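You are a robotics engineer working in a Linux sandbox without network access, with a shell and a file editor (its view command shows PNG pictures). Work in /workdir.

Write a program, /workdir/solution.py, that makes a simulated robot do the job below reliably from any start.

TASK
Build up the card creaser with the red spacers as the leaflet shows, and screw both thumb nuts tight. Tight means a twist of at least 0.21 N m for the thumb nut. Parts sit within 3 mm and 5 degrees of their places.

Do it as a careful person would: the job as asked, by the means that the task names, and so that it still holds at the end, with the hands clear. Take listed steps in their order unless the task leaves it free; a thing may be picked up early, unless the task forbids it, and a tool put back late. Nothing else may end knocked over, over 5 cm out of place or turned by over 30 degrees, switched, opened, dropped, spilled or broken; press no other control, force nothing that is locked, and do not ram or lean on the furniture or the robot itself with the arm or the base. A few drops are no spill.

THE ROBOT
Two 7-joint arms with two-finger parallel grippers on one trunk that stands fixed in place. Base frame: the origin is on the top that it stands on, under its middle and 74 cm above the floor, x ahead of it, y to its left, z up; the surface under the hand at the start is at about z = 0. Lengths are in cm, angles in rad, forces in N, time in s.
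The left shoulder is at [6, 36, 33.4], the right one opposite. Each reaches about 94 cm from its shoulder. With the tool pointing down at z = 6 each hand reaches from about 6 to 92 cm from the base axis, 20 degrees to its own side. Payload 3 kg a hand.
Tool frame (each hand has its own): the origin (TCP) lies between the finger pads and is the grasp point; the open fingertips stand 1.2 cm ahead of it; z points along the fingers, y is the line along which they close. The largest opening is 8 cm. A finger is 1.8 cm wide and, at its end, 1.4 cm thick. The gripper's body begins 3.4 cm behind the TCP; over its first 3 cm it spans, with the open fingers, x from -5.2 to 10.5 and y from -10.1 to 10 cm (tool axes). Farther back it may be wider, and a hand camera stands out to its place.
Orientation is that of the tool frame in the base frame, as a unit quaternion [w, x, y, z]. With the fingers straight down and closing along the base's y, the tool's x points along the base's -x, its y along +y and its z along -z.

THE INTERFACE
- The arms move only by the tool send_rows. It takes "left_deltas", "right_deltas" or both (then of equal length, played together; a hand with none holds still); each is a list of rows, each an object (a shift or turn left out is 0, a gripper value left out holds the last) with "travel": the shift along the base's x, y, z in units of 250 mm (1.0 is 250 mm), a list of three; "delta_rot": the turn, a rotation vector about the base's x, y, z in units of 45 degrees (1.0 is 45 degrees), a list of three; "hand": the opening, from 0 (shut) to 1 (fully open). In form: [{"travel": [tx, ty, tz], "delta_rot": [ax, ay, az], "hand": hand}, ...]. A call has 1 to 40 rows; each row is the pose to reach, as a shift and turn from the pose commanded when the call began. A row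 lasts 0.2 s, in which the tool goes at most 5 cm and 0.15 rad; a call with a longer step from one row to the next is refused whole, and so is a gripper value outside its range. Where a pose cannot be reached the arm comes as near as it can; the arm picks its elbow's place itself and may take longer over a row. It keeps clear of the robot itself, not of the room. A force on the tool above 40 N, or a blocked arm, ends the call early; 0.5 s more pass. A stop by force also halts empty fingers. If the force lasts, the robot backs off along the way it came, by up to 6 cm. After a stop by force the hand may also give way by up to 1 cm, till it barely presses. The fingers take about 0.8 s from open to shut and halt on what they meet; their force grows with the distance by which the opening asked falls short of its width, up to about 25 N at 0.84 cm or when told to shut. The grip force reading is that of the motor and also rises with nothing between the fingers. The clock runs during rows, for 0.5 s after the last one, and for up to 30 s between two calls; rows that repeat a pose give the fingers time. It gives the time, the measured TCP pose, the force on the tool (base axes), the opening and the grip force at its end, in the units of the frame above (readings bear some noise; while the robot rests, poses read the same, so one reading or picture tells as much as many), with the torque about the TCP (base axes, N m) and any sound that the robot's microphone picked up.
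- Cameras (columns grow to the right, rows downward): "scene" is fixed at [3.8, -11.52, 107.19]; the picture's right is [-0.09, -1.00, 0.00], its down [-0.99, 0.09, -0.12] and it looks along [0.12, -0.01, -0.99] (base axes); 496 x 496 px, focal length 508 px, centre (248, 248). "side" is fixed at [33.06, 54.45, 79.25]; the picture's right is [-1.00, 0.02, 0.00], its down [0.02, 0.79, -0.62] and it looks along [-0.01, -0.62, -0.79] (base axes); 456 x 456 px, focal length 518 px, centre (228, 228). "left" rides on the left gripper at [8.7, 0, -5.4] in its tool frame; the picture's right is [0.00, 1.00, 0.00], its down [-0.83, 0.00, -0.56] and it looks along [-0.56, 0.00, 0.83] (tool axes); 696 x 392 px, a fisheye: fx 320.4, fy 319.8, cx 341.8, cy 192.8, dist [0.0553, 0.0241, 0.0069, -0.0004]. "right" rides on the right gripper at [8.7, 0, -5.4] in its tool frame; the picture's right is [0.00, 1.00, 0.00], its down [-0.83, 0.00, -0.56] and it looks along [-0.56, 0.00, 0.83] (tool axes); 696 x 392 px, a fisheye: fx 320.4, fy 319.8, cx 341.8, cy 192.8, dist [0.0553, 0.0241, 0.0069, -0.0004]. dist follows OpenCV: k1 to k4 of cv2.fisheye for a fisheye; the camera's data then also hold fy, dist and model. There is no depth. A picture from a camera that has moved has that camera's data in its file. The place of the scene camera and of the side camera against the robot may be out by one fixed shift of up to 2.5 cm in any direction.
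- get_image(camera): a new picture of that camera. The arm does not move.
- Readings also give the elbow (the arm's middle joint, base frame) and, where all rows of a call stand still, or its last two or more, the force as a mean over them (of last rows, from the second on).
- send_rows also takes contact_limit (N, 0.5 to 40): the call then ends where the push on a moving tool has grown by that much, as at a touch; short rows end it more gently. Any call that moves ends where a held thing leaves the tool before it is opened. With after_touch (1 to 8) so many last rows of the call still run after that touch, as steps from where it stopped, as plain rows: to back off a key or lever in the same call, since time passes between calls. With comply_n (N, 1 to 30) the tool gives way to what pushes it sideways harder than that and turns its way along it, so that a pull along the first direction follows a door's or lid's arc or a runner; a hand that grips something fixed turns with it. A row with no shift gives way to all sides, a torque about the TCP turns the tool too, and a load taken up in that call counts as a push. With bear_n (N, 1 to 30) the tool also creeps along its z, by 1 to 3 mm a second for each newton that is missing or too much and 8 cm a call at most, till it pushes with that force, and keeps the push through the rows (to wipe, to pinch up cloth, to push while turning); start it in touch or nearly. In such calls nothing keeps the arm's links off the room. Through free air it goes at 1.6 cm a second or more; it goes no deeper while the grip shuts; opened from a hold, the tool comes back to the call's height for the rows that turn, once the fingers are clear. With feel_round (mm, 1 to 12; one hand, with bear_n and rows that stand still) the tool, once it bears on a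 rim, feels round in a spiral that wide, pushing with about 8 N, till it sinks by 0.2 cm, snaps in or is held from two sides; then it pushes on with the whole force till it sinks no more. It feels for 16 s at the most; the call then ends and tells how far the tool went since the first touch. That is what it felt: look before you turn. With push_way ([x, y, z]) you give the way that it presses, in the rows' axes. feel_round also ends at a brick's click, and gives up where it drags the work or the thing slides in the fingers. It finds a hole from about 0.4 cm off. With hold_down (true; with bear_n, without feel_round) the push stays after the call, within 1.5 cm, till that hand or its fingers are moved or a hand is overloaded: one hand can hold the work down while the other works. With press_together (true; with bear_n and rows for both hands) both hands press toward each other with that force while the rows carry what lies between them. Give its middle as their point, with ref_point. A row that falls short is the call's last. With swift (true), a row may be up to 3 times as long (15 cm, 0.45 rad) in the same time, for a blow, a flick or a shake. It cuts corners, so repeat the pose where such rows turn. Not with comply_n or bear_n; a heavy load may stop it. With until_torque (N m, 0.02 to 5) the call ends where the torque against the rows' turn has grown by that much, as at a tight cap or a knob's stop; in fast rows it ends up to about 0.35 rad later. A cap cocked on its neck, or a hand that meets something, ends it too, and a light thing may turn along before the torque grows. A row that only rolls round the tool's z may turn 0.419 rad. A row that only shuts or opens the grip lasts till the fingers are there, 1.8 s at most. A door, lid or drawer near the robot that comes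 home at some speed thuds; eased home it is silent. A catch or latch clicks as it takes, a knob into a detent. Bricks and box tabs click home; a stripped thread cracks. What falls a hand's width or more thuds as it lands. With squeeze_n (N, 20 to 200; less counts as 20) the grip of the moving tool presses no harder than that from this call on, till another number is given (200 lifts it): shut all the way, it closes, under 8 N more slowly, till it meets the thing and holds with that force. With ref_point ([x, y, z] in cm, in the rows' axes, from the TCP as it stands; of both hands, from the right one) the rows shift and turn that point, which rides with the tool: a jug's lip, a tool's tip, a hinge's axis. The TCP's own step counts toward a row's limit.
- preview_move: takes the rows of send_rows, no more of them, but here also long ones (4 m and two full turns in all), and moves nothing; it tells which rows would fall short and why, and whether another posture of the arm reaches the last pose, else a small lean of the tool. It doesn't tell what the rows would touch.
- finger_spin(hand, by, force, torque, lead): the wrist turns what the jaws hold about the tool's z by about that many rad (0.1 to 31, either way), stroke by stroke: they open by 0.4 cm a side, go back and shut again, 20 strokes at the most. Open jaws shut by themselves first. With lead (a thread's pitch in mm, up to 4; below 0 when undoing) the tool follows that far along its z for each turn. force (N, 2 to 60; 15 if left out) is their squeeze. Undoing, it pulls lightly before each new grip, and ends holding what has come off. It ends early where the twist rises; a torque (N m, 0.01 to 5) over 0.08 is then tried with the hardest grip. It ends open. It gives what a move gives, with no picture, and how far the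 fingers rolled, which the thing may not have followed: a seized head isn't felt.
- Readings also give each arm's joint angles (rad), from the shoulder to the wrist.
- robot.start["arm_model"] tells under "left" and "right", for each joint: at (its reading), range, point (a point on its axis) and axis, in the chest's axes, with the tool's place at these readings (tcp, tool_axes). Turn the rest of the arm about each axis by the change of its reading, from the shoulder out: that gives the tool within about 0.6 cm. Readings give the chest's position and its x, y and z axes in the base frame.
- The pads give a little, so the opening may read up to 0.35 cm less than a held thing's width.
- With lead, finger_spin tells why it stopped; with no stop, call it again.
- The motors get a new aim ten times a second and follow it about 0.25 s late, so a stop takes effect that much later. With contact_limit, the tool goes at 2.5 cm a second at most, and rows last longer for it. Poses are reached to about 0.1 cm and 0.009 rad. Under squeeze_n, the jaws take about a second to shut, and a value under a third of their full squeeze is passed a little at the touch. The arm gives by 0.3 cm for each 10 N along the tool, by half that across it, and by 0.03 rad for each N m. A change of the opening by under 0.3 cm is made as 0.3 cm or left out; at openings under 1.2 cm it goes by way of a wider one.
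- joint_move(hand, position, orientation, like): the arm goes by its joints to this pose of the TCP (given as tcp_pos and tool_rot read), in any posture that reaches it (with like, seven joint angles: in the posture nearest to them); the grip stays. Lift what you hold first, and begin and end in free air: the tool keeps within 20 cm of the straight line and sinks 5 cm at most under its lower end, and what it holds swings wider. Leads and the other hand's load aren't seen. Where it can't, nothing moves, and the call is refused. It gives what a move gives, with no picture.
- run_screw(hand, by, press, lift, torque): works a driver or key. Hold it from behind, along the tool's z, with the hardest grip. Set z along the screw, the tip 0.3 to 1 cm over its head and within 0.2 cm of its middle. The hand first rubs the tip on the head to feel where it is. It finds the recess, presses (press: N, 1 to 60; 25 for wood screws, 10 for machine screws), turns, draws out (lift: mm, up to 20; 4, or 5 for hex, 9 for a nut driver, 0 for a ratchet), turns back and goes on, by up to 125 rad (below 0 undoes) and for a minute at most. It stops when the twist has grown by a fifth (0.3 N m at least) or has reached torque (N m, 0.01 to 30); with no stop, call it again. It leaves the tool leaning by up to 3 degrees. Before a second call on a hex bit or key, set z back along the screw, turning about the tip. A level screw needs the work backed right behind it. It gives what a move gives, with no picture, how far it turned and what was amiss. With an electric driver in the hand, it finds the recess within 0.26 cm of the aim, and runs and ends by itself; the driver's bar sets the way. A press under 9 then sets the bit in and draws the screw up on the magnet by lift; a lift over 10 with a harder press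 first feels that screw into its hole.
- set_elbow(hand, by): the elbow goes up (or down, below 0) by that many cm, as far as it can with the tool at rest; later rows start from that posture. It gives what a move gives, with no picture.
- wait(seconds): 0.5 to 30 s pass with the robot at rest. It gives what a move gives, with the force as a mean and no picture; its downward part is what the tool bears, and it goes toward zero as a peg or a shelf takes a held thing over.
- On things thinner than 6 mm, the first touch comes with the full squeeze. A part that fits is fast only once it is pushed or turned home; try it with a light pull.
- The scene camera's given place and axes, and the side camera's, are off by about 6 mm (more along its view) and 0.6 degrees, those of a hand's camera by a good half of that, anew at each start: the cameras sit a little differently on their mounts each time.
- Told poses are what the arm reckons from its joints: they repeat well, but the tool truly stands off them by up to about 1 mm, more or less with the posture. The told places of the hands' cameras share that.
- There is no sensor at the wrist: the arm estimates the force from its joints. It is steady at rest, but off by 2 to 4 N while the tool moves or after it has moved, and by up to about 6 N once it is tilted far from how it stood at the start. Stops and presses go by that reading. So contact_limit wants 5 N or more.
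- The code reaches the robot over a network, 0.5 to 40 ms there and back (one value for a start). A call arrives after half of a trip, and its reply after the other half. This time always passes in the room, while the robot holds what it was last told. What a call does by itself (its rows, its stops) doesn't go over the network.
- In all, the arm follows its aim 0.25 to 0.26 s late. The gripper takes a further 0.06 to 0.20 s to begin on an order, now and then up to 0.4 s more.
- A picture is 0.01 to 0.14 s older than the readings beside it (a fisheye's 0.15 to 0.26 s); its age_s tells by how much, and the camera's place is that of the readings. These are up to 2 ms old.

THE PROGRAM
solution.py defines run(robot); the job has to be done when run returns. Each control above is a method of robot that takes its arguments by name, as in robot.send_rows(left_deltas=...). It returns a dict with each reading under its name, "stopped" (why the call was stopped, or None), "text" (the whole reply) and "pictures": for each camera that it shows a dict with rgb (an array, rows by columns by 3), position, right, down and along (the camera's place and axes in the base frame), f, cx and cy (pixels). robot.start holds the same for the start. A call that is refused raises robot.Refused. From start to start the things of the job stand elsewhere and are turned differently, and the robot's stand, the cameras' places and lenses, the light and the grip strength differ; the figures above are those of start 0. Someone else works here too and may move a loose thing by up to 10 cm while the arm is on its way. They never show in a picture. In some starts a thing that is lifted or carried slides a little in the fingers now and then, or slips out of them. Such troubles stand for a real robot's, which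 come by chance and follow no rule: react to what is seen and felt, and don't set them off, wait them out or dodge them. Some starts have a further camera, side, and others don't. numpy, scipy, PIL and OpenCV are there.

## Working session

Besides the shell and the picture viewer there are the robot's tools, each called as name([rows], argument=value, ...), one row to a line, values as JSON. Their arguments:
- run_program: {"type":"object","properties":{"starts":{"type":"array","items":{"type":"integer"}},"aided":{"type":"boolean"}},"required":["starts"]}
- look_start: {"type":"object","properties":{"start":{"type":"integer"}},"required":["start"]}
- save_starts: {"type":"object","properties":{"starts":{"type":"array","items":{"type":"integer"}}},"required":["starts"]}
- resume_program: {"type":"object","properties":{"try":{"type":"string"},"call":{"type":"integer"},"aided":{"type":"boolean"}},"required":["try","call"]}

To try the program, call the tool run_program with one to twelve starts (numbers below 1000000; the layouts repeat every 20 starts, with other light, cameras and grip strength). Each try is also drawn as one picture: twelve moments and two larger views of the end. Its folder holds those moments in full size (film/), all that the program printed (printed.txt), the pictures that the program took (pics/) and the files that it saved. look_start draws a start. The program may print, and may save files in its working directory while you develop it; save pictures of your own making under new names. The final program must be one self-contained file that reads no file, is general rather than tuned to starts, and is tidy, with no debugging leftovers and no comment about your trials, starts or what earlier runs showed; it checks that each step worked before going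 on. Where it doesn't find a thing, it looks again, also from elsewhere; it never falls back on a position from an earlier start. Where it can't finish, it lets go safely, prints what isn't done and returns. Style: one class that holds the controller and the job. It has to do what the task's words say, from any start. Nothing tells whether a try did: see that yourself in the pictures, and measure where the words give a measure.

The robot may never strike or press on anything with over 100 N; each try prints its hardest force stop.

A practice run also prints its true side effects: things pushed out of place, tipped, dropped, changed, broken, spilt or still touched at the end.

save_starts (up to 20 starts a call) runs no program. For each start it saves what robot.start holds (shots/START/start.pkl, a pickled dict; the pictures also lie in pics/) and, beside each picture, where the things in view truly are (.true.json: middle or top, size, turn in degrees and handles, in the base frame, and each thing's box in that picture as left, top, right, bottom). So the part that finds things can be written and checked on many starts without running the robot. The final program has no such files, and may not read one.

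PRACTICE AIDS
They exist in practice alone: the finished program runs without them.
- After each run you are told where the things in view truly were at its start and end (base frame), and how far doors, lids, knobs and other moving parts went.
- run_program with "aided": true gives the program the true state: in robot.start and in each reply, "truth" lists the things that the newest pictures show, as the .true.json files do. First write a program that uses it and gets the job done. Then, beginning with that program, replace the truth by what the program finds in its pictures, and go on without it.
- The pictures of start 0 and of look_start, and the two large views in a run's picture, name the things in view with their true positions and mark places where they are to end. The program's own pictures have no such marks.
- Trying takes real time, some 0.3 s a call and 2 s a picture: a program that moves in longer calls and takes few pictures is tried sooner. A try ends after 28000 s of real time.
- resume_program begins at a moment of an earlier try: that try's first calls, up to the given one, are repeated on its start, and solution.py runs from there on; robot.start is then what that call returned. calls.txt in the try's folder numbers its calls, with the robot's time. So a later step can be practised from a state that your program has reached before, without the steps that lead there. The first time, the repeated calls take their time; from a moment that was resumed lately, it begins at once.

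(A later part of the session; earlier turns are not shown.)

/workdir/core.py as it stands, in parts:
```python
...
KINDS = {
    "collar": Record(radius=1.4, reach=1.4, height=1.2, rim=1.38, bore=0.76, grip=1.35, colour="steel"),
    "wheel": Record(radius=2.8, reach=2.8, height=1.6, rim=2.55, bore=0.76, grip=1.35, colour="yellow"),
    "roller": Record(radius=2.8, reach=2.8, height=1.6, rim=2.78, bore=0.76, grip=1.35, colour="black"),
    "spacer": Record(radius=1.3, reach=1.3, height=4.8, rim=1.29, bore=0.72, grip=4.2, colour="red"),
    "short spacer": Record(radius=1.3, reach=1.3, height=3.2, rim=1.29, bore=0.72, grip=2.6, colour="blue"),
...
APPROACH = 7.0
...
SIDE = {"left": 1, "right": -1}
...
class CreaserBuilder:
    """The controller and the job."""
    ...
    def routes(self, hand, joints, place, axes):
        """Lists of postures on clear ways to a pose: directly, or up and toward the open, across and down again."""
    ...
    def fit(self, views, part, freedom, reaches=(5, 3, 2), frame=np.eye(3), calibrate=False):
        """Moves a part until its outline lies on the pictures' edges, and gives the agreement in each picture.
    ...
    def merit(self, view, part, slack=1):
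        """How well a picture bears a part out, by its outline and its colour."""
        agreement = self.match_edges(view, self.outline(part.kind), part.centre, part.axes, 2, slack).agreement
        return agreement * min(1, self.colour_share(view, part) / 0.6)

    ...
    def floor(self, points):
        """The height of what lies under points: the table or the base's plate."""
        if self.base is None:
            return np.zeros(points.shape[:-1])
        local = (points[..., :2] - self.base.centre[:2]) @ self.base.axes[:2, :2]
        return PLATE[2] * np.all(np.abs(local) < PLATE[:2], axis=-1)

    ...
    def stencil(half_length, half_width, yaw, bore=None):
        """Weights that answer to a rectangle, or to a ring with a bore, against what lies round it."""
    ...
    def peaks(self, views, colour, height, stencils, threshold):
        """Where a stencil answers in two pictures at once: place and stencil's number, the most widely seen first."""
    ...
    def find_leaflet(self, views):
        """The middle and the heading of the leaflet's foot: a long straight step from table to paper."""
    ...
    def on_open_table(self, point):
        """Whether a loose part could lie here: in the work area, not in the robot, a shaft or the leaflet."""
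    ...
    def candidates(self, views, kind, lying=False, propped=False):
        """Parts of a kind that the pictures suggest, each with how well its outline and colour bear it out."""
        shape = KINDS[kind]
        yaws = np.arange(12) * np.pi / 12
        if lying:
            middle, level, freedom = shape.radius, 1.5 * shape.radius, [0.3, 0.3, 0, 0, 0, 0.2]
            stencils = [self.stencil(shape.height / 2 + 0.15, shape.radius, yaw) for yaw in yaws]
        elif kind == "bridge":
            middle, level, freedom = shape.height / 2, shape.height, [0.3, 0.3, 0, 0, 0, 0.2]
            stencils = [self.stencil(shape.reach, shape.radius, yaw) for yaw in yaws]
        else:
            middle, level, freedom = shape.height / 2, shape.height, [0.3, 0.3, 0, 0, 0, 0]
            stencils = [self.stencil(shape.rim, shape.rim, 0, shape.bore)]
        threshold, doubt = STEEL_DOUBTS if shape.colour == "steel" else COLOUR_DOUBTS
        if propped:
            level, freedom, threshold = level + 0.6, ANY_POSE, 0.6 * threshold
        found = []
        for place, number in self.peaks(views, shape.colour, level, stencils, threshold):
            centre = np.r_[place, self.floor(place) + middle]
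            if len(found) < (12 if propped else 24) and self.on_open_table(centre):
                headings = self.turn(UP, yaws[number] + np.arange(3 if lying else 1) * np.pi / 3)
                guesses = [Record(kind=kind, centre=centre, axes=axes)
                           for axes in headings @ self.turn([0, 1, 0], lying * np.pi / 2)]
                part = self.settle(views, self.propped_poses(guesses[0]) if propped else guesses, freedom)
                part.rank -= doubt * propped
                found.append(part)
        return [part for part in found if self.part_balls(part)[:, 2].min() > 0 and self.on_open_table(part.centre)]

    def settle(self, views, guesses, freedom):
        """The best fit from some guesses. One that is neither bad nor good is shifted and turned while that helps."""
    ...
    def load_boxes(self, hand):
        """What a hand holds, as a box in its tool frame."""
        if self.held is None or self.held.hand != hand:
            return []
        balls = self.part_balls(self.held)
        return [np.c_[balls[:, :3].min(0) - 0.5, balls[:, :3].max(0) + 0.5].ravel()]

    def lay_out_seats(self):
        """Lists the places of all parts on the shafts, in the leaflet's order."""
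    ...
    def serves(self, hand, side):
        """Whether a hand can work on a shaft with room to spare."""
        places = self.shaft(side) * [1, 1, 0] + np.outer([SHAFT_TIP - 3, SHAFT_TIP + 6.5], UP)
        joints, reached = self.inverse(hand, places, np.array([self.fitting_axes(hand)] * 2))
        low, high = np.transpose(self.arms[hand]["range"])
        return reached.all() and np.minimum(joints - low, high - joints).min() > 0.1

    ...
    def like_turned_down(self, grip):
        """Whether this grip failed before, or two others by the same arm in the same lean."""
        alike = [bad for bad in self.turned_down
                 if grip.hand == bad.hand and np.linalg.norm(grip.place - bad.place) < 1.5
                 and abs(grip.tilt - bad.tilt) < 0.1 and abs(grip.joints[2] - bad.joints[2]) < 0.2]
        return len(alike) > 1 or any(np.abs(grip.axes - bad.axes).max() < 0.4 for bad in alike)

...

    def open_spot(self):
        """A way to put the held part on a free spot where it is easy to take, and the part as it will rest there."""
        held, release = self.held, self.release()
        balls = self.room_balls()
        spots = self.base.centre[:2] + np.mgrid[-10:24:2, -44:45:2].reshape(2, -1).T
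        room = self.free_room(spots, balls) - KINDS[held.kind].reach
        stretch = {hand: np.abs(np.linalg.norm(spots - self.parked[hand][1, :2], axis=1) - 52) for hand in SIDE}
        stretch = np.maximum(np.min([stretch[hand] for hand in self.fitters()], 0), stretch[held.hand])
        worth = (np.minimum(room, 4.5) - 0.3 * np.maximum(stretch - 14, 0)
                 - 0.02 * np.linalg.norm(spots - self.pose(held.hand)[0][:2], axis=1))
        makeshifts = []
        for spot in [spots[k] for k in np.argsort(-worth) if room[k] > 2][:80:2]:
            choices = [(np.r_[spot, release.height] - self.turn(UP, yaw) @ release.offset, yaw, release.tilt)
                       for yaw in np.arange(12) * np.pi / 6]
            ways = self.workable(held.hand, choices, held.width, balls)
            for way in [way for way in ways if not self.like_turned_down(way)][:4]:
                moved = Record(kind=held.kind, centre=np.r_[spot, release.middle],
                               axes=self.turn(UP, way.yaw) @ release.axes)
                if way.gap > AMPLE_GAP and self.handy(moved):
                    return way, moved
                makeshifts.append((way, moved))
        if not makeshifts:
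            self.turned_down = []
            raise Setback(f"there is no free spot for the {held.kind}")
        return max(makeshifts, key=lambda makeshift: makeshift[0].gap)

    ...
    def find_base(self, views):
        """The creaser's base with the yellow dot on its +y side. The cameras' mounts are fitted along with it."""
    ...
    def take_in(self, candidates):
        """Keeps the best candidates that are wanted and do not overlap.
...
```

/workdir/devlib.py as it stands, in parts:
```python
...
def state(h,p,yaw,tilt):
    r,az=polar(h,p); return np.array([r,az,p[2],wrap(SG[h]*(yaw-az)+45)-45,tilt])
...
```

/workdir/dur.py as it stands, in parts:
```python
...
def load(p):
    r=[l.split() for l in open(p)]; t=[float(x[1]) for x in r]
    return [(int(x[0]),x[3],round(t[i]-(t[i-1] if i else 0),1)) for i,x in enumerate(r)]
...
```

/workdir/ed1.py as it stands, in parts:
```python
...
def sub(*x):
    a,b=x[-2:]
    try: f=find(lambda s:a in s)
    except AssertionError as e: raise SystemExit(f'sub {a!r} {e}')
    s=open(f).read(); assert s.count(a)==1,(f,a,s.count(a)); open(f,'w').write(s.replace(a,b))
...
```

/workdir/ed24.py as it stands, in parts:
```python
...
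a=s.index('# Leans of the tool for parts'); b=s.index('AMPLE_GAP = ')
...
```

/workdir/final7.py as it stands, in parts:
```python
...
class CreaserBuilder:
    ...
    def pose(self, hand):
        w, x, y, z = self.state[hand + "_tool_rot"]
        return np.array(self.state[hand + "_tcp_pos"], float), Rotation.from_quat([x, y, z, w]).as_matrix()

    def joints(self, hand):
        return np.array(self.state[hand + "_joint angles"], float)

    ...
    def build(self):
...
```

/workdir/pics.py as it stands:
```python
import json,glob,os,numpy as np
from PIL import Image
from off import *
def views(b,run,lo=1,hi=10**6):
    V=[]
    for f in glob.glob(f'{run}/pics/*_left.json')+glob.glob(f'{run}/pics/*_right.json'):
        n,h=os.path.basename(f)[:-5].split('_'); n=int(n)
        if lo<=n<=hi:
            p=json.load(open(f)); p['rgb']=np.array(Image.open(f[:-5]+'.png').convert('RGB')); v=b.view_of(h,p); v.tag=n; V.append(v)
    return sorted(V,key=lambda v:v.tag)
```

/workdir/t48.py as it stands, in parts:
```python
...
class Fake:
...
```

View /workdir/v/a.png

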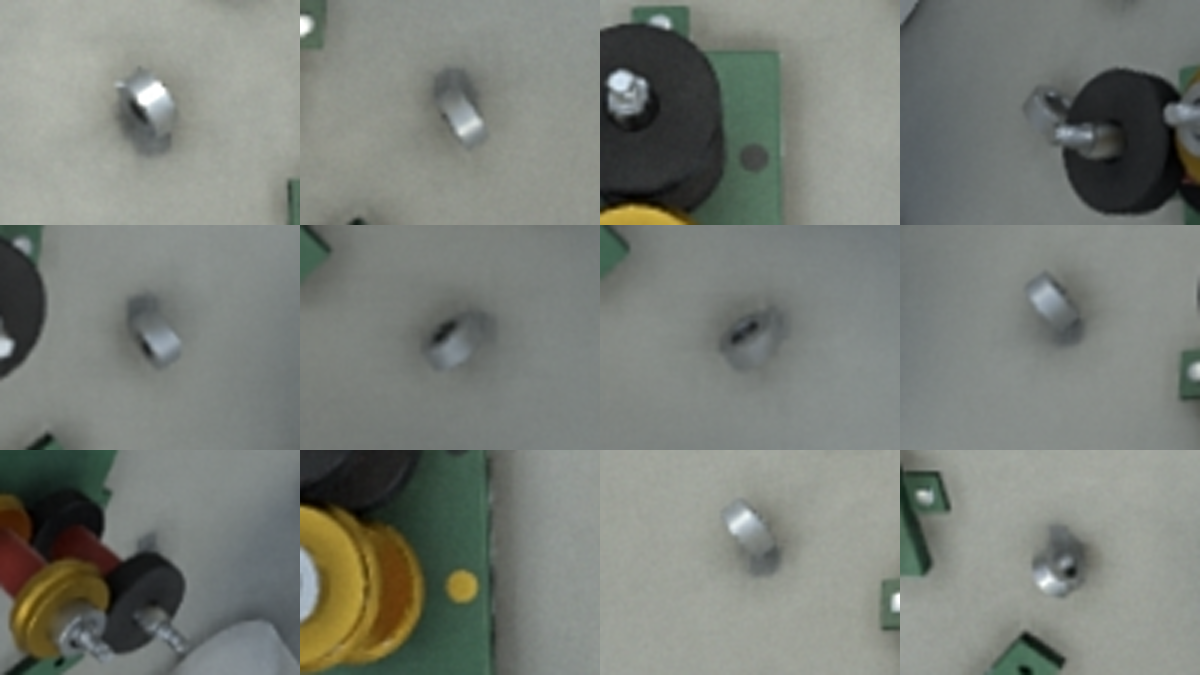

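```bash
cd /workdir && export OMP_NUM_THREADS=1 && cat > t74.py <<'E'
from pics import *
run='runs/072_start271'
b=CreaserBuilder(Fake(271)); b.base,b.leaflet,b.mounts=pickle.load(open('cal271.pkl','rb'))
A=views(b,run,505,700)
T=np.array([19.6,-18.9,1.4]); shape=KINDS['collar']; yaws=np.arange(12)*np.pi/12
st=[b.stencil(shape.height/2+.15,shape.radius,y) for y in yaws]
for k in range(0,len(A)-11,12):
  V=A[k:k+12]
  for W in (V[:6],V):
    P=[p for p,n in b.peaks(W,'steel',1.5*shape.radius,st,.12) if b.on_open_table(np.r_[p,1.4])]
    print(k,len(W),len(P),[(i,np.round(p,1)) for i,p in enumerate(P) if np.linalg.norm(p-T[:2])<2.5])
  c=max([p for p in b.candidates(V[:6],'collar',True,False)],key=lambda p:p.rank)
  q=b.settle(V,[c],[.3,.3,0,0,0,.2]); print('  first',c.centre,round(c.rank,2),'again',q.centre,round(q.rank,2),round(q.merit,2),np.round([b.merit(v,q) for v in V],2))
E
python3 t74.py; ls surv | wc -l; cat mksurv.py
```

```text
0 6 71 [(19, array([ 19.4, -19. ]))]
0 12 114 [(29, array([ 18.8, -18.4]))]
  first [ 19.59 -19.03   1.4 ] 0.63 again [ 19.54 -19.1    1.4 ] 0.61 0.67 [0.6  0.53 0.   0.53 0.68 0.59 0.66 0.56 0.21 0.   0.62 0.42]
12 6 74 [(24, array([ 19. , -19.2]))]
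12 12 120 [(29, array([ 18.8, -18.4])), (105, array([ 21.8, -18.6]))]
  first [17.79 -2.72  1.4 ] 0.49 again [17.77 -2.9   1.4 ] 0.4 0.56 [0.18 0.3  0.56 0.18 0.09 0.57 0.44 0.18 0.3  0.25 0.21 0.25]
24 6 73 [(15, array([ 19. , -19.2]))]
24 12 121 [(36, array([ 18.8, -18.4])), (114, array([ 21.8, -18.2]))]
  first [ 19.54 -19.05   1.4 ] 0.71 again [ 19.53 -19.08   1.4 ] 0.66 0.75 [0.74 0.48 0.   0.57 0.66 0.76 0.69 0.62 0.18 0.   0.55 0.53]
36 6 76 [(25, array([ 19. , -19.2]))]
36 12 123 [(41, array([ 18.8, -18.4])), (117, array([ 20.6, -20.4]))]
  first [-1.11  4.34  1.4 ] 0.5 again [-1.09  4.42  1.4 ] 0.43 0.59 [0.   0.41 0.43 0.   0.38 0.65 0.52 0.   0.22 0.42 0.   0.05]
50
from off import *
import sys
# distinct surveys with truth -> surv/N.pkl
import os; os.makedirs('surv',exist_ok=True); n=len(glob.glob('surv/*.pkl'))
for run in sys.argv[1:]:
    L=pickle.load(open(run+'/log.pkl','rb')); last=None
    for k,(tag,cam,p,st) in enumerate(L):
        if tag=='look_round' and (k+1==len(L) or L[k+1][0]!='look_round'):
            j=k
            while j>=0 and L[j][0]=='look_round': j-=1
            if j<0: continue
            T={}
            for x in L[j+1:j+13]:
                for t in x[3].get('truth',[]):
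                    if not any(u['name']==t['name'] and np.allclose(u['centre'],t['centre'],atol=.5) for u in T.values()): T[len(T)]=t
            snap=pickle.loads(L[j+1][3]['info']['snap'])
            if not snap['seats']: continue
            T=[t for t in T.values() if t['name'] in NAME and not(abs(t['centre'][0]-23.5)<.4 and abs(abs(t['centre'][1]-snap['base'].centre[1])-2.85)<.4)]
            key=sorted((t['name'],*np.round(t['centre']).tolist()) for t in T)
            if key!=last: pickle.dump((run,[(x[1],x[2]) for x in L[j+1:min(k+1,j+13)]],snap,T),open(f'surv/{n}.pkl','wb')); n+=1
            last=key
print(n)
```

```bash
cd /workdir && cat runs/072_start280/printed.txt; cat src/10_motion.py
```

```text
Setback: the right arm has no clear way to [38.  5.  6.].
Setback: the right arm has no clear way to [38.  8.  6.].
Setback: the right arm has no clear way to [36. -3.  6.].
Setback: the right arm has no clear way to [37.  4.  6.].
Setback: the right arm has no clear way to [36. -1.  6.].
Setback: the right arm has no clear way to [37.  6.  6.].
Setback: the right arm has no clear way to [37.  8.  6.].
Setback: the wheel is not between the fingers.
The creaser is built and both nuts are tight.
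class Refusal(Setback):
    """A move cannot be made."""


class CreaserBuilder:
    """The controller and the job."""

    def __init__(self, robot):
        self.robot = robot
        self.state = dict(robot.start)
        self.arms = robot.start["arm_model"]
        self.chest = np.array(robot.start["chest position"], float)
        self.commanded = {hand: self.pose(hand) for hand in SIDE}
        self.mounts = {hand: np.zeros(6) for hand in SIDE}
        self.parts = []
        self.base = None
        self.leaflet = None
        self.seats = []
        self.aims = {}
        self.held = None
        self.last_kind = None
        self.turned_down = []
        self.phantoms = []
        self.in_doubt = True
        self.setbacks = 0
        self.parked = {hand: self.parked_arm(hand) for hand in SIDE}

    # ---------------------------------------------------------------- geometry

    @staticmethod
    def turn(axis, angle):
        """Rotation matrices about a vector, for one angle or an array of them."""
        return Rotation.from_rotvec(np.multiply.outer(angle, np.asarray(axis, float))).as_matrix()

    @classmethod
    def tool_axes(cls, yaw, tilt=0.0):
        """The tool pointing down, leant about its closing line (camera side up) and turned about z."""
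        return cls.turn(UP, yaw) @ cls.turn([0, 1, 0], tilt) @ np.diag([-1.0, 1.0, -1.0])

    @staticmethod
    def heading(direction):
        return np.arctan2(direction[..., 1], direction[..., 0])

    # ---------------------------------------------------------------- the arms' model

    def forward(self, hand, joints):
        """Points and axes of all joints, and the tool's pose, for each row of joint angles."""
        arm = self.arms[hand]
        axes = np.tile(np.eye(3), (len(joints), 1, 1))
        origin = np.tile(self.chest, (len(joints), 1))
        points, lines = [], []
        for point, line, angle in zip(np.array(arm["point"]), np.array(arm["axis"]), (joints - arm["at"]).T):
            points.append(axes @ point + origin)
            lines.append(axes @ line)
            axes = axes @ self.turn(line / np.linalg.norm(line), angle)
            origin = points[-1] - axes @ point
        return (np.stack(points, 1), np.stack(lines, 1), axes @ arm["tcp"] + origin,
                axes @ np.transpose(arm["tool_axes"]))

    def inverse(self, hand, places, axes, swing=0.0, start=None):
        """Joint angles for tool poses with the elbow swung out by a set angle, and which of them are reached."""
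        low, high = np.transpose(self.arms[hand]["range"]) + [[0.06], [-0.06]]
        if start is None:
            bearing = self.heading(places - 20 * axes[:, :, 2] - self.forward(hand, np.zeros((1, 7)))[0][0, 1])
            roll = SIDE[hand] * (self.heading(axes[:, :, 1]) - np.pi / 2 - bearing)
            start = np.tile([0.0, 0.3, 0.0, 2.2, 0.0, 1.0, 0.0], (len(places), 1))
            start[:, 0] = -SIDE[hand] * bearing
            start[:, 2] = swing
            start[:, 6] = (roll + 1.25 * np.pi) % (2 * np.pi) - 1.25 * np.pi
        joints = start
        for _ in range(20):
            points, lines, tcp, tool = self.forward(hand, joints)
            error = np.hstack([(places - tcp) / 30, Rotation.from_matrix(axes @ tool.swapaxes(1, 2)).as_rotvec()])
            if np.abs(error).max() < 1e-4:
                break
            rates = np.concatenate([np.cross(lines, tcp[:, None] - points) / 30, lines], 2)
            rates[:, 2] = 0
            step = (rates @ np.linalg.solve(rates.swapaxes(1, 2) @ rates + 1e-3 * np.eye(6), error[..., None]))[..., 0]
            joints = np.clip(joints + step / np.maximum(1, np.abs(step).max(1, keepdims=True) / 0.5), low, high)
        return joints, np.linalg.norm(error, axis=1) < 3e-3

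    def arm_balls(self, hand, joints):
        """Balls (x, y, z, radius) that cover an arm: six for the upper arm, then elbow to wrist, then the hand."""
        points, lines, tcp, tool = self.forward(hand, joints)
        shoulder, upper, elbow, wrist = points[:, 1], points[:, 2], points[:, 3], points[:, 4]
        forearm = lines[:, 4] * np.sign(np.sum(lines[:, 4] * (wrist - elbow), 1, keepdims=True))
        balls = [(shoulder + k * lines[:, 1], 6) for k in (-7, 0, 7)]
        balls += [(shoulder + k * (upper - shoulder), 6) for k in (0.25, 0.5, 0.75)]
        balls += [(elbow + k * lines[:, 3], 6) for k in (-5.5, 0, 5.5)]
        balls += [(wrist - back * forearm - SIDE[hand] * aside * lines[:, 5], radius) for back, aside, radius in
                  [(32, 0, 6), (26, 0, 6), (20, 0, 6), (14, 6, 4.5), (7, 8.5, 4.5), (0, 8, 5.5), (0, 0, 5.3)]]
        balls += [(tcp + tool @ place, radius) for place, radius in
                  [([0, 0, -25.2], 4.5), ([0, 0, -20.7], 5), ([0, 0, -14.5], 4.8), ([-4.5, 4.5, -12.5], 3),
                   ([0, 0, -2], 11)]]
        return np.stack([np.c_[centre, np.full(len(joints), radius)] for centre, radius in balls], 1)

    def parked_arm(self, hand):
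        place, axes = self.post(hand, PARK)
        return self.arm_balls(hand, self.inverse(hand, place[None], axes[None])[0])[0]

    @staticmethod
    def trunk_balls(hand=None, share=1.0):
        """Balls that cover the camera post and the arms' feet, with a share of the guard that a hand must keep."""
        balls = [(0, 0, z, radius) for z, radius in [(0.5, 4.5), (2, 4.5), (3.5, 4.6), (7, 2.6)]]
        balls += [(x, y, 9.65, 1) for x in np.arange(6.3, -8, -1) for y in (-1.75, -0.9, 0, 0.9, 1.75)
                  if x > 5 or abs(y) > 1]
        balls += [(-0.37 * k, 0, 10 + k, 2.7 if k < 12 else 4.5) for k in range(0, 70, 4)]
        for arm, y in zip(SIDE, (36, -36)):
            foot, column = (0, 0) if hand is None else OWN_GUARD if arm == hand else OTHER_GUARD
            feet = [(6, y, 1, 7.5), (6, y, 7, 6.8), (-2, y, 6, 6.5)]
            feet += [(x, y + aside, 1.5, 6) for x in (-3, 2) for aside in (-3.5, 3.5)]
            balls += [(*place, radius + share * foot) for *place, radius in feet]
            balls += [(6, y, z, 6 + share * column) for z in (14, 20, 26, 33)]
        return np.array(balls, float)

    @staticmethod
    def box_gap(places, axes, boxes, balls):
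        """For each tool pose, the least distance from boxes in the tool frame to any ball."""
        local = ((balls[:, :3] - places[:, None]) @ axes).astype(np.float32)
        gaps = [np.linalg.norm(np.maximum(np.maximum(box[0::2] - local, local - box[1::2]), 0), axis=2)
                for box in np.asarray(boxes, np.float32)]
        return (np.min(gaps, 0) - balls[:, 3]).min(1, initial=np.inf)

    @staticmethod
    def finger_boxes(opening):
        return [[-0.95, 0.95, *sorted([side * opening / 2, side * (opening / 2 + thick)]), back, front]
                for side in (1, -1) for thick, back, front in FINGER]

    def hand_gap(self, places, axes, opening, balls):
        """The room that the gripper has to spare beyond its margins, for each tool pose."""
        return np.minimum(self.box_gap(places, axes, HAND_BOXES, balls) - 0.4,
                          2 * (self.box_gap(places, axes, self.finger_boxes(opening), balls) - 0.1))

    def arm_gap(self, hand, joints, balls):
        """The room that the arm has to spare from elbow to wrist, for each row of joint angles."""
        arm = self.arm_balls(hand, joints)[:, 6:-1]
        gaps = np.linalg.norm(arm[:, :, None, :3] - balls[:, :3], axis=3) - arm[:, :, None, 3] - balls[:, 3]
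        return np.minimum(gaps.min((1, 2)), (arm[..., 2] - arm[..., 3]).min(1)) - 0.5

    # ---------------------------------------------------------------- moving

    @staticmethod
    def other(hand):
        return "right" if hand == "left" else "left"

    def call(self, control, **arguments):
        try:
            reply = getattr(self.robot, control)(**arguments)
        except self.robot.Refused as refusal:
            raise Refusal(f"the robot refused {control}: {refusal}") from None
        self.state.update(reply)
        if self.held is not None and "left the tool" in (reply.get("stopped") or ""):
            self.commanded[self.held.hand] = self.pose(self.held.hand)
            raise self.loss()
        return reply

    def loss(self):
        """Notes that the held part is gone, and takes the hand off the shaft if it is over one."""
        kind, hand = self.held.kind, self.held.hand
        self.in_doubt = True
        self.let_go()
        if min(np.linalg.norm((self.pose(hand)[0] - self.shaft(side))[:2]) for side in (0, 1)) < 3.5:
            self.rise(hand)
        return Setback(f"the {kind} slipped out of the fingers")

    def pose(self, hand):
        w, x, y, z = self.state[hand + "_tool_rot"]
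        return np.array(self.state[hand + "_tcp_pos"], float), Rotation.from_quat([x, y, z, w]).as_matrix()

    def joints(self, hand):
        return np.array(self.state[hand + "_joint angles"], float)

    def opening(self, hand):
        return self.state[hand + "_opening"]

    def rows(self, hand, place, axes=None, step=2.5, roll=0.12):
        """Rows that lead in a straight line from the pose last commanded to a new one."""
        origin, tool = self.commanded[hand]
        turn = np.zeros(3) if axes is None else Rotation.from_matrix(axes @ tool.T).as_rotvec()
        angle = np.linalg.norm(turn) + 1e-9
        count = min(40, int(max(np.linalg.norm(place - origin) / step, angle / roll)) + 1)
        return [{"travel": ((place - origin) * k / count / 25).tolist(),
                 "delta_rot": (turn * min(1, roll * k / angle) / (np.pi / 4)).tolist()} for k in range(1, count + 1)]

    def move(self, hand, place, axes=None, step=2.5, roll=0.12, **options):
        """Moves in a straight line and returns why the move was stopped, if it was."""
        rows = self.rows(hand, place, axes, step, roll)
        stopped = self.call("send_rows", **{hand + "_deltas": rows}, **options)["stopped"]
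        self.note_command(hand, place, self.commanded[hand][1] if axes is None else axes, stopped)
        return stopped

    def preview(self, hand, rows):
        return self.call("preview_move", **{hand + "_deltas": rows})["text"]

    def note_command(self, hand, place, axes, stopped):
        """Keeps the commanded pose, which the arm follows more steadily than corrections from its readings."""
        arrived = not stopped and np.linalg.norm(self.pose(hand)[0] - place) < 0.4
        self.commanded[hand] = (place, axes) if arrived else self.pose(hand)

    def set_jaws(self, hand, opening):
        self.call("send_rows", **{hand + "_deltas": [{"hand": float(np.clip(opening / WIDEST, 0, 1))}]})

    def swing_to(self, hand, joints, place=None, axes=None):
        """Goes by the joints, in legs short enough to stay on the path that was checked. A knock uses up tries."""
        start = self.joints(hand)
        legs = int(np.abs(joints - start)[:6].max() / 0.8) + 1
        for leg, like in enumerate(np.linspace(start, joints, legs + 1)[1:], 1):
            tcp, tool = (value[0] for value in self.forward(hand, like[None])[2:])
            if leg == legs and place is not None:
                tcp, tool = place, axes
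            x, y, z, w = Rotation.from_matrix(tool).as_quat().tolist()
            stopped = self.call("joint_move", hand=hand, position=tcp.tolist(), orientation=[w, x, y, z],
                                like=like.tolist())["stopped"]
            self.note_command(hand, tcp, tool, stopped)
            if stopped:
                self.in_doubt = True
                self.setbacks += TRIES // 3
                raise Setback(f"the {hand} arm met something on its way")

    def obstacles(self, hand, room, other_arm):
        """What a hand has to keep clear of, and what its arm has to."""
        return [np.vstack([room, self.trunk_balls(hand, share), other_arm + [0, 0, 0, share * OTHER_GUARD[1]]])
                for share in (1, 0.45)]

    def routes(self, hand, joints, place, axes):
        """Lists of postures on clear ways to a pose: directly, or up and toward the open, across and down again."""
        other = self.other(hand)
        for_hand, for_arm = self.obstacles(hand, self.room_balls(), self.arm_balls(other, self.joints(other)[None])[0])
        boxes = [*HAND_BOXES, *self.finger_boxes(self.opening(hand)), *self.load_boxes(hand)]
        origin, tool = self.pose(hand)
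        ends, places = np.array([self.joints(hand), joints]), np.array([origin, place])
        narrow = []
        for pull, height in product((0, 0.35, 0.7), (0, 14, 22, 30, 38)):
            raised = places + pull * (self.post(hand, OPEN_AIR)[0] - places) * [1, 1, 0]
            raised[:, 2] = np.maximum(raised[:, 2], height)
            above, reached = self.inverse(hand, raised, np.array([tool, axes]), start=ends)
            postures = [ends[0], *above[reached & (np.linalg.norm(raised - places, axis=1) > 1)], ends[1]]
            path = np.vstack([np.linspace(a, b, int(np.abs(b - a).max() / 0.06) + 2)
                              for a, b in zip(postures, postures[1:])])
            tcp, tools = self.forward(hand, path)[2:]
            gaps = np.minimum.reduce([self.box_gap(tcp, tools, boxes, for_hand), self.arm_gap(hand, path, for_arm),
                                      tcp[:, 2] - (5 if self.leaflet else LEAFLET.height + 2)])
            apart = np.minimum(*[np.linalg.norm((tcp - end)[:, :2], axis=1) for end in (tcp[0], tcp[-1])])
            spare = (gaps - np.minimum(2, min(gaps[0], gaps[-1], 1.0) - 0.3 + 0.25 * apart)).min()
            if spare >= 0:
                yield postures[1:]
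            elif gaps.min() > min(gaps[0], gaps[-1], 0.6) - 0.3:
                narrow.append((spare, postures[1:]))
        for _, postures in sorted(narrow, key=lambda way: -way[0]):
            yield postures

    def travel(self, hand, place, axes, joints=None):
        """Takes the tool through free air to a pose, by another way if the robot refuses one."""
        if joints is None:
            (joints,), (reached,) = self.inverse(hand, place[None], axes[None])
            if not reached:
                raise Setback(f"the {hand} hand does not reach {np.round(place)}")
        for skipped in (0, 1, 3, 6):
            postures = next(islice(self.routes(hand, joints, place, axes), skipped, None), None)
            if postures is None:
                break
            try:
                for posture in postures[:-1]:
                    self.swing_to(hand, posture)
                self.swing_to(hand, joints, place, axes)
            except Refusal:
                continue
            if np.linalg.norm(self.pose(hand)[0] - place) < 1:
                return
        raise Refusal(f"the {hand} arm has no clear way to {np.round(place)}")

    def post(self, hand, post):
        """One of the fixed poses for parking and looking, on a hand's own side."""
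        x, y, z, yaw, tilt = post
        return np.array([x, SIDE[hand] * y, z], float), self.tool_axes(np.radians(SIDE[hand] * yaw), np.radians(tilt))

    def take_post(self, hand, post):
        place, axes = self.post(hand, post)
        here, tool = self.pose(hand)
        if np.linalg.norm(here - place) > 0.5 or np.abs(tool - axes).max() > 0.05:
            self.travel(hand, place, axes)

    def make_way_for(self, hand):
        self.take_post(self.other(hand), PARK)

    def park(self):
        for hand in sorted(SIDE, key=lambda hand: -SIDE[hand] * self.pose(hand)[0][1]):
            self.take_post(hand, PARK)
```

```bash
cd /workdir && awk '{print $1,$2,$4}' runs/072_start280/calls.txt | sed -n 60,330p | paste - - - - - - | cut -c1-200
```

```text
60 72.5 joint_move	61 73.5 wait	62 73.5 get_image	63 76.3 joint_move	64 77.3 wait	65 77.3 get_image
66 80.2 joint_move	67 81.2 wait	68 81.2 get_image	69 94.8 joint_move	70 96.7 joint_move	71 96.8 preview_move
72 96.8 preview_move	73 97.5 preview_move	74 98.6 send_rows	75 100.2 joint_move	76 101.8 joint_move	77 103.4 joint_move
78 104.4 joint_move	79 105.4 wait	80 105.4 get_image	81 105.5 preview_move	82 109.6 send_rows	83 110.6 wait
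84 110.6 get_image	85 111.8 send_rows	86 112.8 wait	87 112.8 get_image	88 114.3 send_rows	89 115.3 wait
90 115.4 get_image	91 117.3 joint_move	92 121.2 joint_move	93 122.6 joint_move	94 122.6 preview_move	95 126.5 send_rows
96 126.5 preview_move	97 128.6 send_rows	98 129.6 send_rows	99 131.1 send_rows	100 132.1 wait	101 132.1 get_image
102 134.4 joint_move	103 137.1 joint_move	104 139.8 joint_move	105 139.8 preview_move	106 139.8 preview_move	107 139.8 preview_move
108 139.8 preview_move	109 139.8 preview_move	110 139.8 preview_move	111 139.8 preview_move	112 139.9 preview_move	113 140.2 preview_move
114 140.2 preview_move	115 140.2 preview_move	116 140.2 preview_move	117 140.2 preview_move	118 140.2 preview_move	119 140.2 preview_move
120 140.3 preview_move	121 142.0 send_rows	122 143.7 joint_move	123 145.4 joint_move	124 146.6 joint_move	125 147.6 wait
126 147.6 get_image	127 147.8 preview_move	128 151.9 send_rows	129 152.9 wait	130 152.9 get_image	131 154.2 send_rows
132 155.2 wait	133 155.2 get_image	134 156.8 send_rows	135 157.8 wait	136 157.8 get_image	137 159.4 wait
138 159.4 get_image	139 160.9 wait	140 161.0 get_image	141 162.7 wait	142 162.7 get_image	143 164.3 wait
144 164.3 get_image	145 166.1 wait	146 166.1 get_image	147 167.8 wait	148 167.8 get_image	149 169.4 wait
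150 169.4 get_image	151 170.9 joint_move	152 172.6 joint_move	153 174.2 joint_move	154 175.8 joint_move	155 177.4 joint_move
156 177.4 preview_move	157 181.3 send_rows	158 181.3 preview_move	159 183.4 send_rows	160 184.5 send_rows	161 186.0 send_rows
162 187.0 wait	163 187.1 get_image	164 188.2 send_rows	165 189.8 joint_move	166 191.4 joint_move	167 193.0 joint_move
168 194.5 joint_move	169 197.0 joint_move	170 198.8 joint_move	171 199.8 wait	172 199.8 get_image	173 199.9 preview_move
174 204.0 send_rows	175 205.0 wait	176 205.0 get_image	177 206.0 send_rows	178 207.0 wait	179 207.0 get_image
180 209.3 send_rows	181 210.5 joint_move	182 211.8 joint_move	183 212.7 joint_move	184 213.7 wait	185 213.8 get_image
186 214.5 joint_move	187 223.0 send_rows	188 223.9 send_rows	189 225.7 send_rows	190 226.4 joint_move	191 227.4 wait
192 227.4 get_image	193 230.3 joint_move	194 231.3 wait	195 231.3 get_image	196 232.2 send_rows	197 235.0 joint_move
198 235.9 joint_move	199 236.9 wait	200 236.9 get_image	201 237.1 preview_move	202 241.2 send_rows	203 242.2 wait
204 242.2 get_image	205 243.1 send_rows	206 244.1 wait	207 244.2 get_image	208 245.7 send_rows	209 246.6 joint_move
210 247.9 joint_move	211 248.9 wait	212 248.9 get_image	213 249.7 joint_move	214 258.2 send_rows	215 259.1 send_rows
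216 260.9 send_rows	217 261.6 joint_move	218 262.6 wait	219 262.6 get_image	220 265.5 joint_move	221 266.5 wait
222 266.5 get_image	223 267.8 send_rows	224 269.7 joint_move	225 271.5 joint_move	226 273.5 joint_move	227 275.2 joint_move
228 276.2 wait	229 276.2 get_image	230 276.4 preview_move	231 280.5 send_rows	232 281.5 wait	233 281.5 get_image
234 283.0 send_rows	235 284.8 joint_move	236 286.7 joint_move	237 288.5 joint_move	238 289.5 wait	239 289.5 get_image
240 293.4 joint_move	241 294.4 wait	242 294.4 get_image	243 297.5 joint_move	244 298.5 wait	245 298.5 get_image
246 300.5 joint_move	247 302.4 joint_move	248 304.1 joint_move	249 305.1 wait	250 305.1 get_image	251 308.9 joint_move
252 309.9 wait	253 309.9 get_image	254 313.0 joint_move	255 314.0 wait	256 314.0 get_image	257 333.3 send_rows
258 334.7 joint_move	259 336.0 joint_move	260 337.1 wait	261 337.1 get_image	262 337.2 preview_move	263 341.3 send_rows
264 342.3 wait	265 342.3 get_image	266 343.8 send_rows	267 344.8 wait	268 344.8 get_image	269 346.3 send_rows
270 347.5 joint_move	271 348.9 joint_move	272 349.8 joint_move	273 350.8 wait	274 350.8 get_image	275 351.6 joint_move
276 360.1 send_rows	277 361.0 send_rows	278 362.7 send_rows	279 363.4 joint_move	280 364.5 wait	281 364.5 get_image
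282 367.3 joint_move	283 368.3 wait	284 368.3 get_image	285 369.6 send_rows	286 371.5 joint_move	287 373.4 joint_move
288 375.4 joint_move	289 377.3 joint_move	290 378.3 wait	291 378.3 get_image	292 378.4 preview_move	293 382.5 send_rows
294 383.5 wait	295 383.5 get_image	296 385.0 send_rows	297 386.0 wait	298 386.0 get_image	299 387.5 send_rows
300 388.7 joint_move	301 390.0 joint_move	302 390.9 joint_move	303 391.9 wait	304 391.9 get_image	305 392.7 joint_move
306 401.2 send_rows	307 402.1 send_rows	308 403.8 send_rows	309 404.6 joint_move	310 405.6 wait	311 405.6 get_image
312 408.5 joint_move	313 409.5 wait	314 409.5 get_image	315 410.8 send_rows	316 412.7 joint_move	317 414.6 joint_move
318 416.0 joint_move	319 417.9 joint_move	320 419.7 joint_move	321 421.2 joint_move	322 422.2 wait	323 422.2 get_image
324 422.3 preview_move	325 426.4 send_rows	326 427.5 wait	327 427.5 get_image	328 428.6 send_rows	329 429.6 wait
330 429.6 get_image					
```

```bash
cd /workdir && cat > dbg280.py <<'E'


class Halt(Exception): pass
class Dbg(CreaserBuilder):
    def call(self, control, **a):
        try: return super().call(control, **a)
        except Refusal as r:
            print('REFUSED',control,str(r)[:400], np.round(a.get('position',[0]),1), np.round(a.get('like',[0]),2)); raise
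    def travel(self, hand, place, axes, joints=None):
        try: return super().travel(hand, place, axes, joints)
        except Refusal as r:
            import pickle
            snap={k:v for k,v in vars(self).items() if k!='robot'}; snap['state']={k:v for k,v in snap['state'].items() if k!='pictures'}
            self.n=getattr(self,'n',0)+1
            pickle.dump((snap,hand,place,axes,joints),open(f'fail{self.n}.pkl','wb'))
            print('FAIL',hand,place,self.pose(hand)[0],self.joints(hand),joints)
            if self.n>=3: raise Halt
            raise
    def fill(self, seat): raise Halt
def run(robot):
    try: Dbg(robot).build()
    except Halt: print('halt')
E
cat final7.py dbg280.py > solution.py
```

```text
(no output)
```

run_program(starts=[280])

```text
start 280: the program ran to its end; ended at 142 s after 113 calls; force stops 0; side effects: none; picture: runs/073_start280/film.png
truly, at the start (base frame, cm): steel collar middle [15.7, 0.8, 0.6], turned 99.0 degrees; creasing wheel middle [17.5, 22.4, 0.8], turned 59.0 degrees; long spacer middle [38.2, 26.4, 2.4], turned -80.0 degrees; creasing wheel middle [32.6, 14.7, 0.8], turned -110.0 degrees; steel collar middle [33.4, -7.4, 0.6], turned 88.0 degrees; steel collar middle [25.2, 13.5, 0.6], turned 100.0 degrees; rubber roller middle [40.4, -9.9, 0.8], turned -103.0 degrees; long spacer middle [29.6, -45.7, 2.4], turned 34.0 degrees; rubber roller middle [30.6, -14.4, 0.8], turned 89.0 degrees; steel collar middle [9.5, -24.1, 0.6], turned -140.0 degrees; shaft bridge middle [35.4, -23.8, 0.5], turned 29.0 degrees; thumb nut middle [13.7, -14.2, 0.9], turned -8.0 degrees; thumb nut middle [33.0, -36.5, 0.9], turned -2.0 degrees; creaser leaflet middle [57.3, -10.5, 13.3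], turned -90.0 degrees; short spacer middle [25.0, -35.0, 1.6], turned -90.0 degrees
truly, at the end (base frame, cm): steel collar middle [19.6, -18.9, 0.6], turned -111.0 degrees; creasing wheel middle [17.5, 22.4, 0.8], turned 59.0 degrees; long spacer middle [38.2, 26.4, 2.4], turned -80.0 degrees; creasing wheel middle [32.6, 14.7, 0.8], turned -110.0 degrees; steel collar middle [33.4, -7.4, 0.6], turned 88.0 degrees; steel collar middle [25.2, 13.5, 0.6], turned 100.0 degrees; rubber roller middle [40.4, -9.9, 0.8], turned -103.0 degrees; long spacer middle [29.6, -45.7, 2.4], turned 34.0 degrees; rubber roller middle [30.6, -14.4, 0.8], turned 89.0 degrees; steel collar middle [9.5, -24.1, 0.6], turned -140.0 degrees; shaft bridge middle [35.4, -23.8, 0.5], turned 29.0 degrees; thumb nut middle [13.7, -14.2, 0.9], turned -8.0 degrees; thumb nut middle [33.0, -36.5, 0.9], turned -2.0 degrees
halt
```

```bash
cd /workdir && cp final7.py solution.py; ls runs | tail -2
```

```text
072_start296
073_start280
```

```bash
cd /workdir && ls runs/072_start280/pics | grep json | sort -n | sed -n 20,45p | tr '\n' ' '; echo; grep -n get_image runs/072_start280/calls.txt | sed -n 17,40p | awk '{print $1}' | tr '\n' ' '; cat peek.py; cat respush.py
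```

```text
067_right.json 070_right.json 074_right.json 077_right.json 081_right.json 095_left.json 100_left.json 103_left.json 106_left.json 119_left.json 146_right.json 151_right.json 154_right.json 157_right.json 159_right.json 162_right.json 164_right.json 166_right.json 168_right.json 170_right.json 172_right.json 187_right.json 197_left.json 202_left.json 205_left.json 211_left.json 
59:59 62:62 65:65 68:68 80:80 84:84 87:87 90:90 101:101 126:126 130:130 133:133 136:136 138:138 140:140 142:142 144:144 146:146 148:148 150:150 163:163 172:172 176:176 179:179 def run(robot):
    s=robot.start
    print([l for l in s.get('text','').split('\n') if not l.startswith(('left','chest'))])
import sys; sys.path.insert(0,'/workdir')
import dev
from dev import *
class D(Dev):
    def push_out(s,w):
        s.say('PUSH',w.hand,w.place,np.degrees([w.yaw,w.tilt]).round(),w.stroke,'gap %.2f guard %.2f'%(w.gap,w.guard)); super().push_out(w); s.say('  pushed',s.pose(w.hand)[0])
def job(b):
    n=5 if b.state['t']<500 else 9
    for h in SIDE:
        p=b.pose(h)[0]
        if p[2]<34: b.move(h,np.r_[p[:2],34])
    b.park(); b.survey()
    for s in b.seats[:n]: s.filled=True
    b.last_kind=b.seats[n].kind
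    b.build()
def run(robot): dev.main(dev.resumed(robot,16),D,job)
```

```bash
cd /workdir && cat > solution.py <<'E'
import pickle
def run(robot):
    s={k:v for k,v in robot.start.items() if k!='pictures'}
    r=robot.wait(seconds=0.5); s.update({k:v for k,v in r.items() if k!='pictures'})
    pickle.dump(s,open('state.pkl','wb'))
    print({k:v for k,v in s.items() if k.startswith('right')})
E
```

```text
(no output)
```

resume_program(try="072_start280", call=136)

```text
start 280: the program ran to its end; ended at 159 s after 1 calls; force stops 0; side effects: crease collar is still touched; picture: runs/074_start280/film.png
truly, at the start (base frame, cm): steel collar middle [15.7, 0.8, 0.6], turned 99.0 degrees; creasing wheel middle [17.5, 22.4, 0.8], turned 59.0 degrees; long spacer middle [38.2, 26.4, 2.4], turned -80.0 degrees; creasing wheel middle [32.6, 14.7, 0.8], turned -110.0 degrees; steel collar middle [33.4, -7.4, 0.6], turned 88.0 degrees; steel collar middle [25.2, 13.5, 0.6], turned 100.0 degrees; rubber roller middle [40.4, -9.9, 0.8], turned -103.0 degrees; long spacer middle [29.6, -45.7, 2.4], turned 34.0 degrees; rubber roller middle [30.6, -14.4, 0.8], turned 89.0 degrees; steel collar middle [9.5, -24.1, 0.6], turned -140.0 degrees; shaft bridge middle [35.4, -23.8, 0.5], turned 29.0 degrees; thumb nut middle [13.7, -14.2, 0.9], turned -8.0 degrees; thumb nut middle [33.0, -36.5, 0.9], turned -2.0 degrees; creaser leaflet middle [57.3, -10.5, 13.3], turned -90.0 degrees; short spacer middle [25.0, -35.0, 1.6], turned -90.0 degrees
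truly, at the end (base frame, cm): steel collar middle [19.5, -18.9, 0.6], turned -111.0 degrees; creasing wheel middle [17.5, 22.4, 0.8], turned 59.0 degrees; long spacer middle [38.2, 26.4, 2.4], turned -80.0 degrees; creasing wheel middle [32.6, 14.7, 0.8], turned -110.0 degrees; steel collar middle [33.4, -7.4, 0.6], turned 88.0 degrees; steel collar middle [25.2, 13.5, 0.6], turned 100.0 degrees; rubber roller middle [40.4, -9.9, 0.8], turned -103.0 degrees; long spacer middle [29.6, -45.7, 2.4], turned 34.0 degrees; rubber roller middle [30.6, -14.4, 0.8], turned 89.0 degrees; steel collar middle [13.4, -20.3, 5.0], turned -140.0 degrees; shaft bridge middle [35.4, -23.8, 0.5], turned 29.0 degrees; thumb nut middle [13.7, -14.2, 0.9], turned -8.0 degrees; thumb nut middle [33.0, -36.5, 0.9], turned -2.0 degrees; short spacer middle [25.0, -35.0, 1.6], turned -90.0 degrees; creaser leaflet middle [57.3, -10.5, 13.3], turned -90.0 degrees
{'right_tcp_pos': [13.74, -19.89, 6.4], 'right_tool_rot': [-0.397, -0.345, 0.834, -0.165], 'right_force': [-0.4, 0.3, -2.9], 'right_torque': [-0.08, 0.04, 0.18], 'right_opening': 2.69, 'right_grip_force': 26.5, 'right_joint angles': [0.976, 0.185, 0.01, 2.803, 0.178, 1.04, 0.038], 'right_elbow': [13.7, -24.4, 63.02], 'right_mean force': [-0.42, 0.29, -2.93]}
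```

```bash
cd /workdir && cp final7.py solution.py; ls runs | tail -2; ls runs/074*
```

```text
073_start280
074_start280
calls.txt
film
film.png
pics
printed.txt
solution.py
state.pkl
```

```bash
cd /workdir && export OMP_NUM_THREADS=1 && cat > t75.py <<'E'
from pics import *
run='runs/072_start280'
b=CreaserBuilder(Fake(280)); V=views(b,run,1,81)
b.base=b.find_base(V[:6]); b.leaflet=b.find_leaflet(V[:6])
b.base=b.fit(V,b.base,[1,1,0,0,0,.1],(24,16,10,6,4,2,2),calibrate=True); b.leaflet=b.find_leaflet(V[:6]); b.lay_out_seats()
b.aims={(h,s):np.zeros(3) for h in SIDE for s in (0,1) if b.serves(h,s)}; print(b.aims.keys(), b.leaflet.foot, b.base.centre)
b.take_in([p for k in KINDS for p in b.candidates(V[:6],k)])
for p in b.parts:
    if np.linalg.norm(p.centre[:2]-[15.7,.8])<1: p.centre=np.array([19.5,-18.9,.6])
b.parts=[p for p in b.parts if np.linalg.norm(p.centre[:2]-[9.5,-24.1])>1]
b.state.update(pickle.load(open('runs/074_start280/state.pkl','rb')))
pl,ax=b.pose('right'); b.commanded={h:b.pose(h) for h in SIDE}
b.held=Record(kind='collar',hand='right',centre=(np.array([13.4,-20.3,5.0])-pl)@ax,axes=ax.T,width=2.8,agreement=1)
pickle.dump({k:v for k,v in vars(b).items() if k!='robot'},open('st280.pkl','wb'))
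E
python3 t75.py; cat > t76.py <<'E'
from pics import *
b=CreaserBuilder(Fake(280)); vars(b).update(pickle.load(open('st280.pkl','rb')))
print(b.load_boxes('right'),b.held.centre)
for i in range(9):
    t=time.time(); way,m=b.open_spot(); t1=time.time(); place=way.place-APPROACH*way.axes[:,2]
    R=list(b.routes('right',way.joints,place,way.axes)); print(np.round(place),np.degrees([way.yaw,way.tilt]).round(),round(way.gap,2),way.joints,len(R),round(t1-t,1),round(time.time()-t1,1))
    b.turned_down.append(way)
E
python3 t76.py
```

```text
dict_keys([('left', 0), ('left', 1), ('right', 0), ('right', 1)]) [ 48.  -10.8   0. ] [23.51 -2.94  0.7 ]
[array([-2.02,  0.53, -1.53,  1.45, -0.09,  2.69])] [-0.75 -0.05  1.29]
[37.  5.  6.] [90. 51.] 0.57 [ 1.06  0.79  0.    1.65 -0.39  1.53 -0.32] 0 0.2 0.4
[38.  8.  6.] [60. 51.] 0.77 [ 0.96  0.96  0.    1.31 -0.07  1.76 -0.06] 0 0.2 0.5
[36.  4.  6.] [120.  51.] 0.58 [ 1.15  0.63  0.    1.96 -0.72  1.27 -0.46] 0 0.2 0.4
[36. -1.  6.] [270.  51.] 0.6 [0.73 0.33 0.   2.54 2.09 0.73 0.31] 0 0.2 0.6
[36.  6.  6.] [120.  51.] 0.58 [ 1.16  0.67  0.    1.88 -0.7   1.3  -0.48] 0 0.2 0.4
[36.  8.  6.] [120.  51.] 0.58 [ 1.18  0.71  0.    1.8  -0.69  1.33 -0.49] 0 0.2 0.4
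[ 38. -40.   6.] [150.  51.] 0.83 [ 0.04  0.11  0.    2.95 -2.54  0.82 -0.06] 2 0.3 0.7
[ 40. -46.   6.] [210.  51.] 1.57 [-0.52  0.19  0.    2.8   1.98  0.82  0.18] 1 0.3 0.6
[ 40. -40.   6.] [150.  51.] 0.98 [ 0.03  0.14  0.    2.9  -2.54  0.8  -0.08] 2 0.3 0.7
```

```bash
cd /workdir && export OMP_NUM_THREADS=1 && cat ed1.py | head -20; cat build.sh; cat > ed41.py <<'E'
from ed1 import *
sub('25_find','''        found = []
        for place, number in self.peaks(views, shape.colour, level, stencils, threshold):
            centre = np.r_[place, self.floor(place) + middle]
            if len(found) < (12 if propped else 24) and self.on_open_table(centre):
''','''        found, most = [], len(views) * (2 if propped else 4 * int(np.clip(self.setbacks, 1, 3)))
        for place, number in self.peaks(views, shape.colour, level, stencils, threshold):
            centre = np.r_[place, self.floor(place) + middle]
            if len(found) < most and self.on_open_table(centre):
''')
sub('25_find','''        """Parts of a kind that the pictures suggest, each with how well its outline and colour bear it out."""
''','''        """Parts of a kind that the pictures suggest, each with how well its outline and colour bear it out.

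        The more pictures and setbacks there are, the fainter the signs that are followed up.
        """
''')
sub('30_plan','''            for way in [way for way in ways if not self.like_turned_down(way)][:4]:
''','''            for way in filter(self.accessible, [way for way in ways if not self.like_turned_down(way)][:4]):
''')
sub('30_plan','''    def open_spot(self):
''','''    def accessible(self, way):
        """Whether a hand has a clear route from where it is to where it would come down from."""
        return any(self.routes(way.hand, way.joints, way.place - APPROACH * way.axes[:, 2], way.axes))

    def open_spot(self):
''')
E
python3 ed41.py && sh build.sh && diff core.py final7.py
```

```text
import re,glob
def find(test):
    fs=[f for f in sorted(glob.glob('src/*.py')) if test(open(f).read())]; assert len(fs)==1,fs; return fs[0]
def sub(*x):
    a,b=x[-2:]
    try: f=find(lambda s:a in s)
    except AssertionError as e: raise SystemExit(f'sub {a!r} {e}')
    s=open(f).read(); assert s.count(a)==1,(f,a,s.count(a)); open(f,'w').write(s.replace(a,b))
def method(*x):
    name,new=x[-2:]; f=find(lambda s:'    def '+name+'(' in s)
    s=open(f).read(); m=re.search(r'^(    @\w+\n)?    def '+name+r'\(.*?(?=^\n*    (?:def |@|# -----)|^\n*def |^\n*\Z)',s,re.S|re.M); assert m,name
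    open(f,'w').write(s[:m.start()]+new.strip('\n')+('\n' if new.strip() else '')+s[m.end()+(0 if new.strip() else 1):])
cat src/*.py > core.py
705,708c705
<         """Parts of a kind that the pictures suggest, each with how well its outline and colour bear it out.
< 
<         The more pictures and setbacks there are, the fainter the signs that are followed up.
<         """
---
>         """Parts of a kind that the pictures suggest, each with how well its outline and colour bear it out."""
723c720
<         found, most = [], len(views) * (2 if propped else 4 * int(np.clip(self.setbacks, 1, 3)))
---
>         found = []
726c723
<             if len(found) < most and self.on_open_table(centre):
---
>             if len(found) < (12 if propped else 24) and self.on_open_table(centre):
1075,1078d1071
<     def accessible(self, way):
<         """Whether a hand has a clear route from where it is to where it would come down from."""
<         return any(self.routes(way.hand, way.joints, way.place - APPROACH * way.axes[:, 2], way.axes))
< 
1094c1087
<             for way in filter(self.accessible, [way for way in ways if not self.like_turned_down(way)][:4]):
---
>             for way in [way for way in ways if not self.like_turned_down(way)][:4]:
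```

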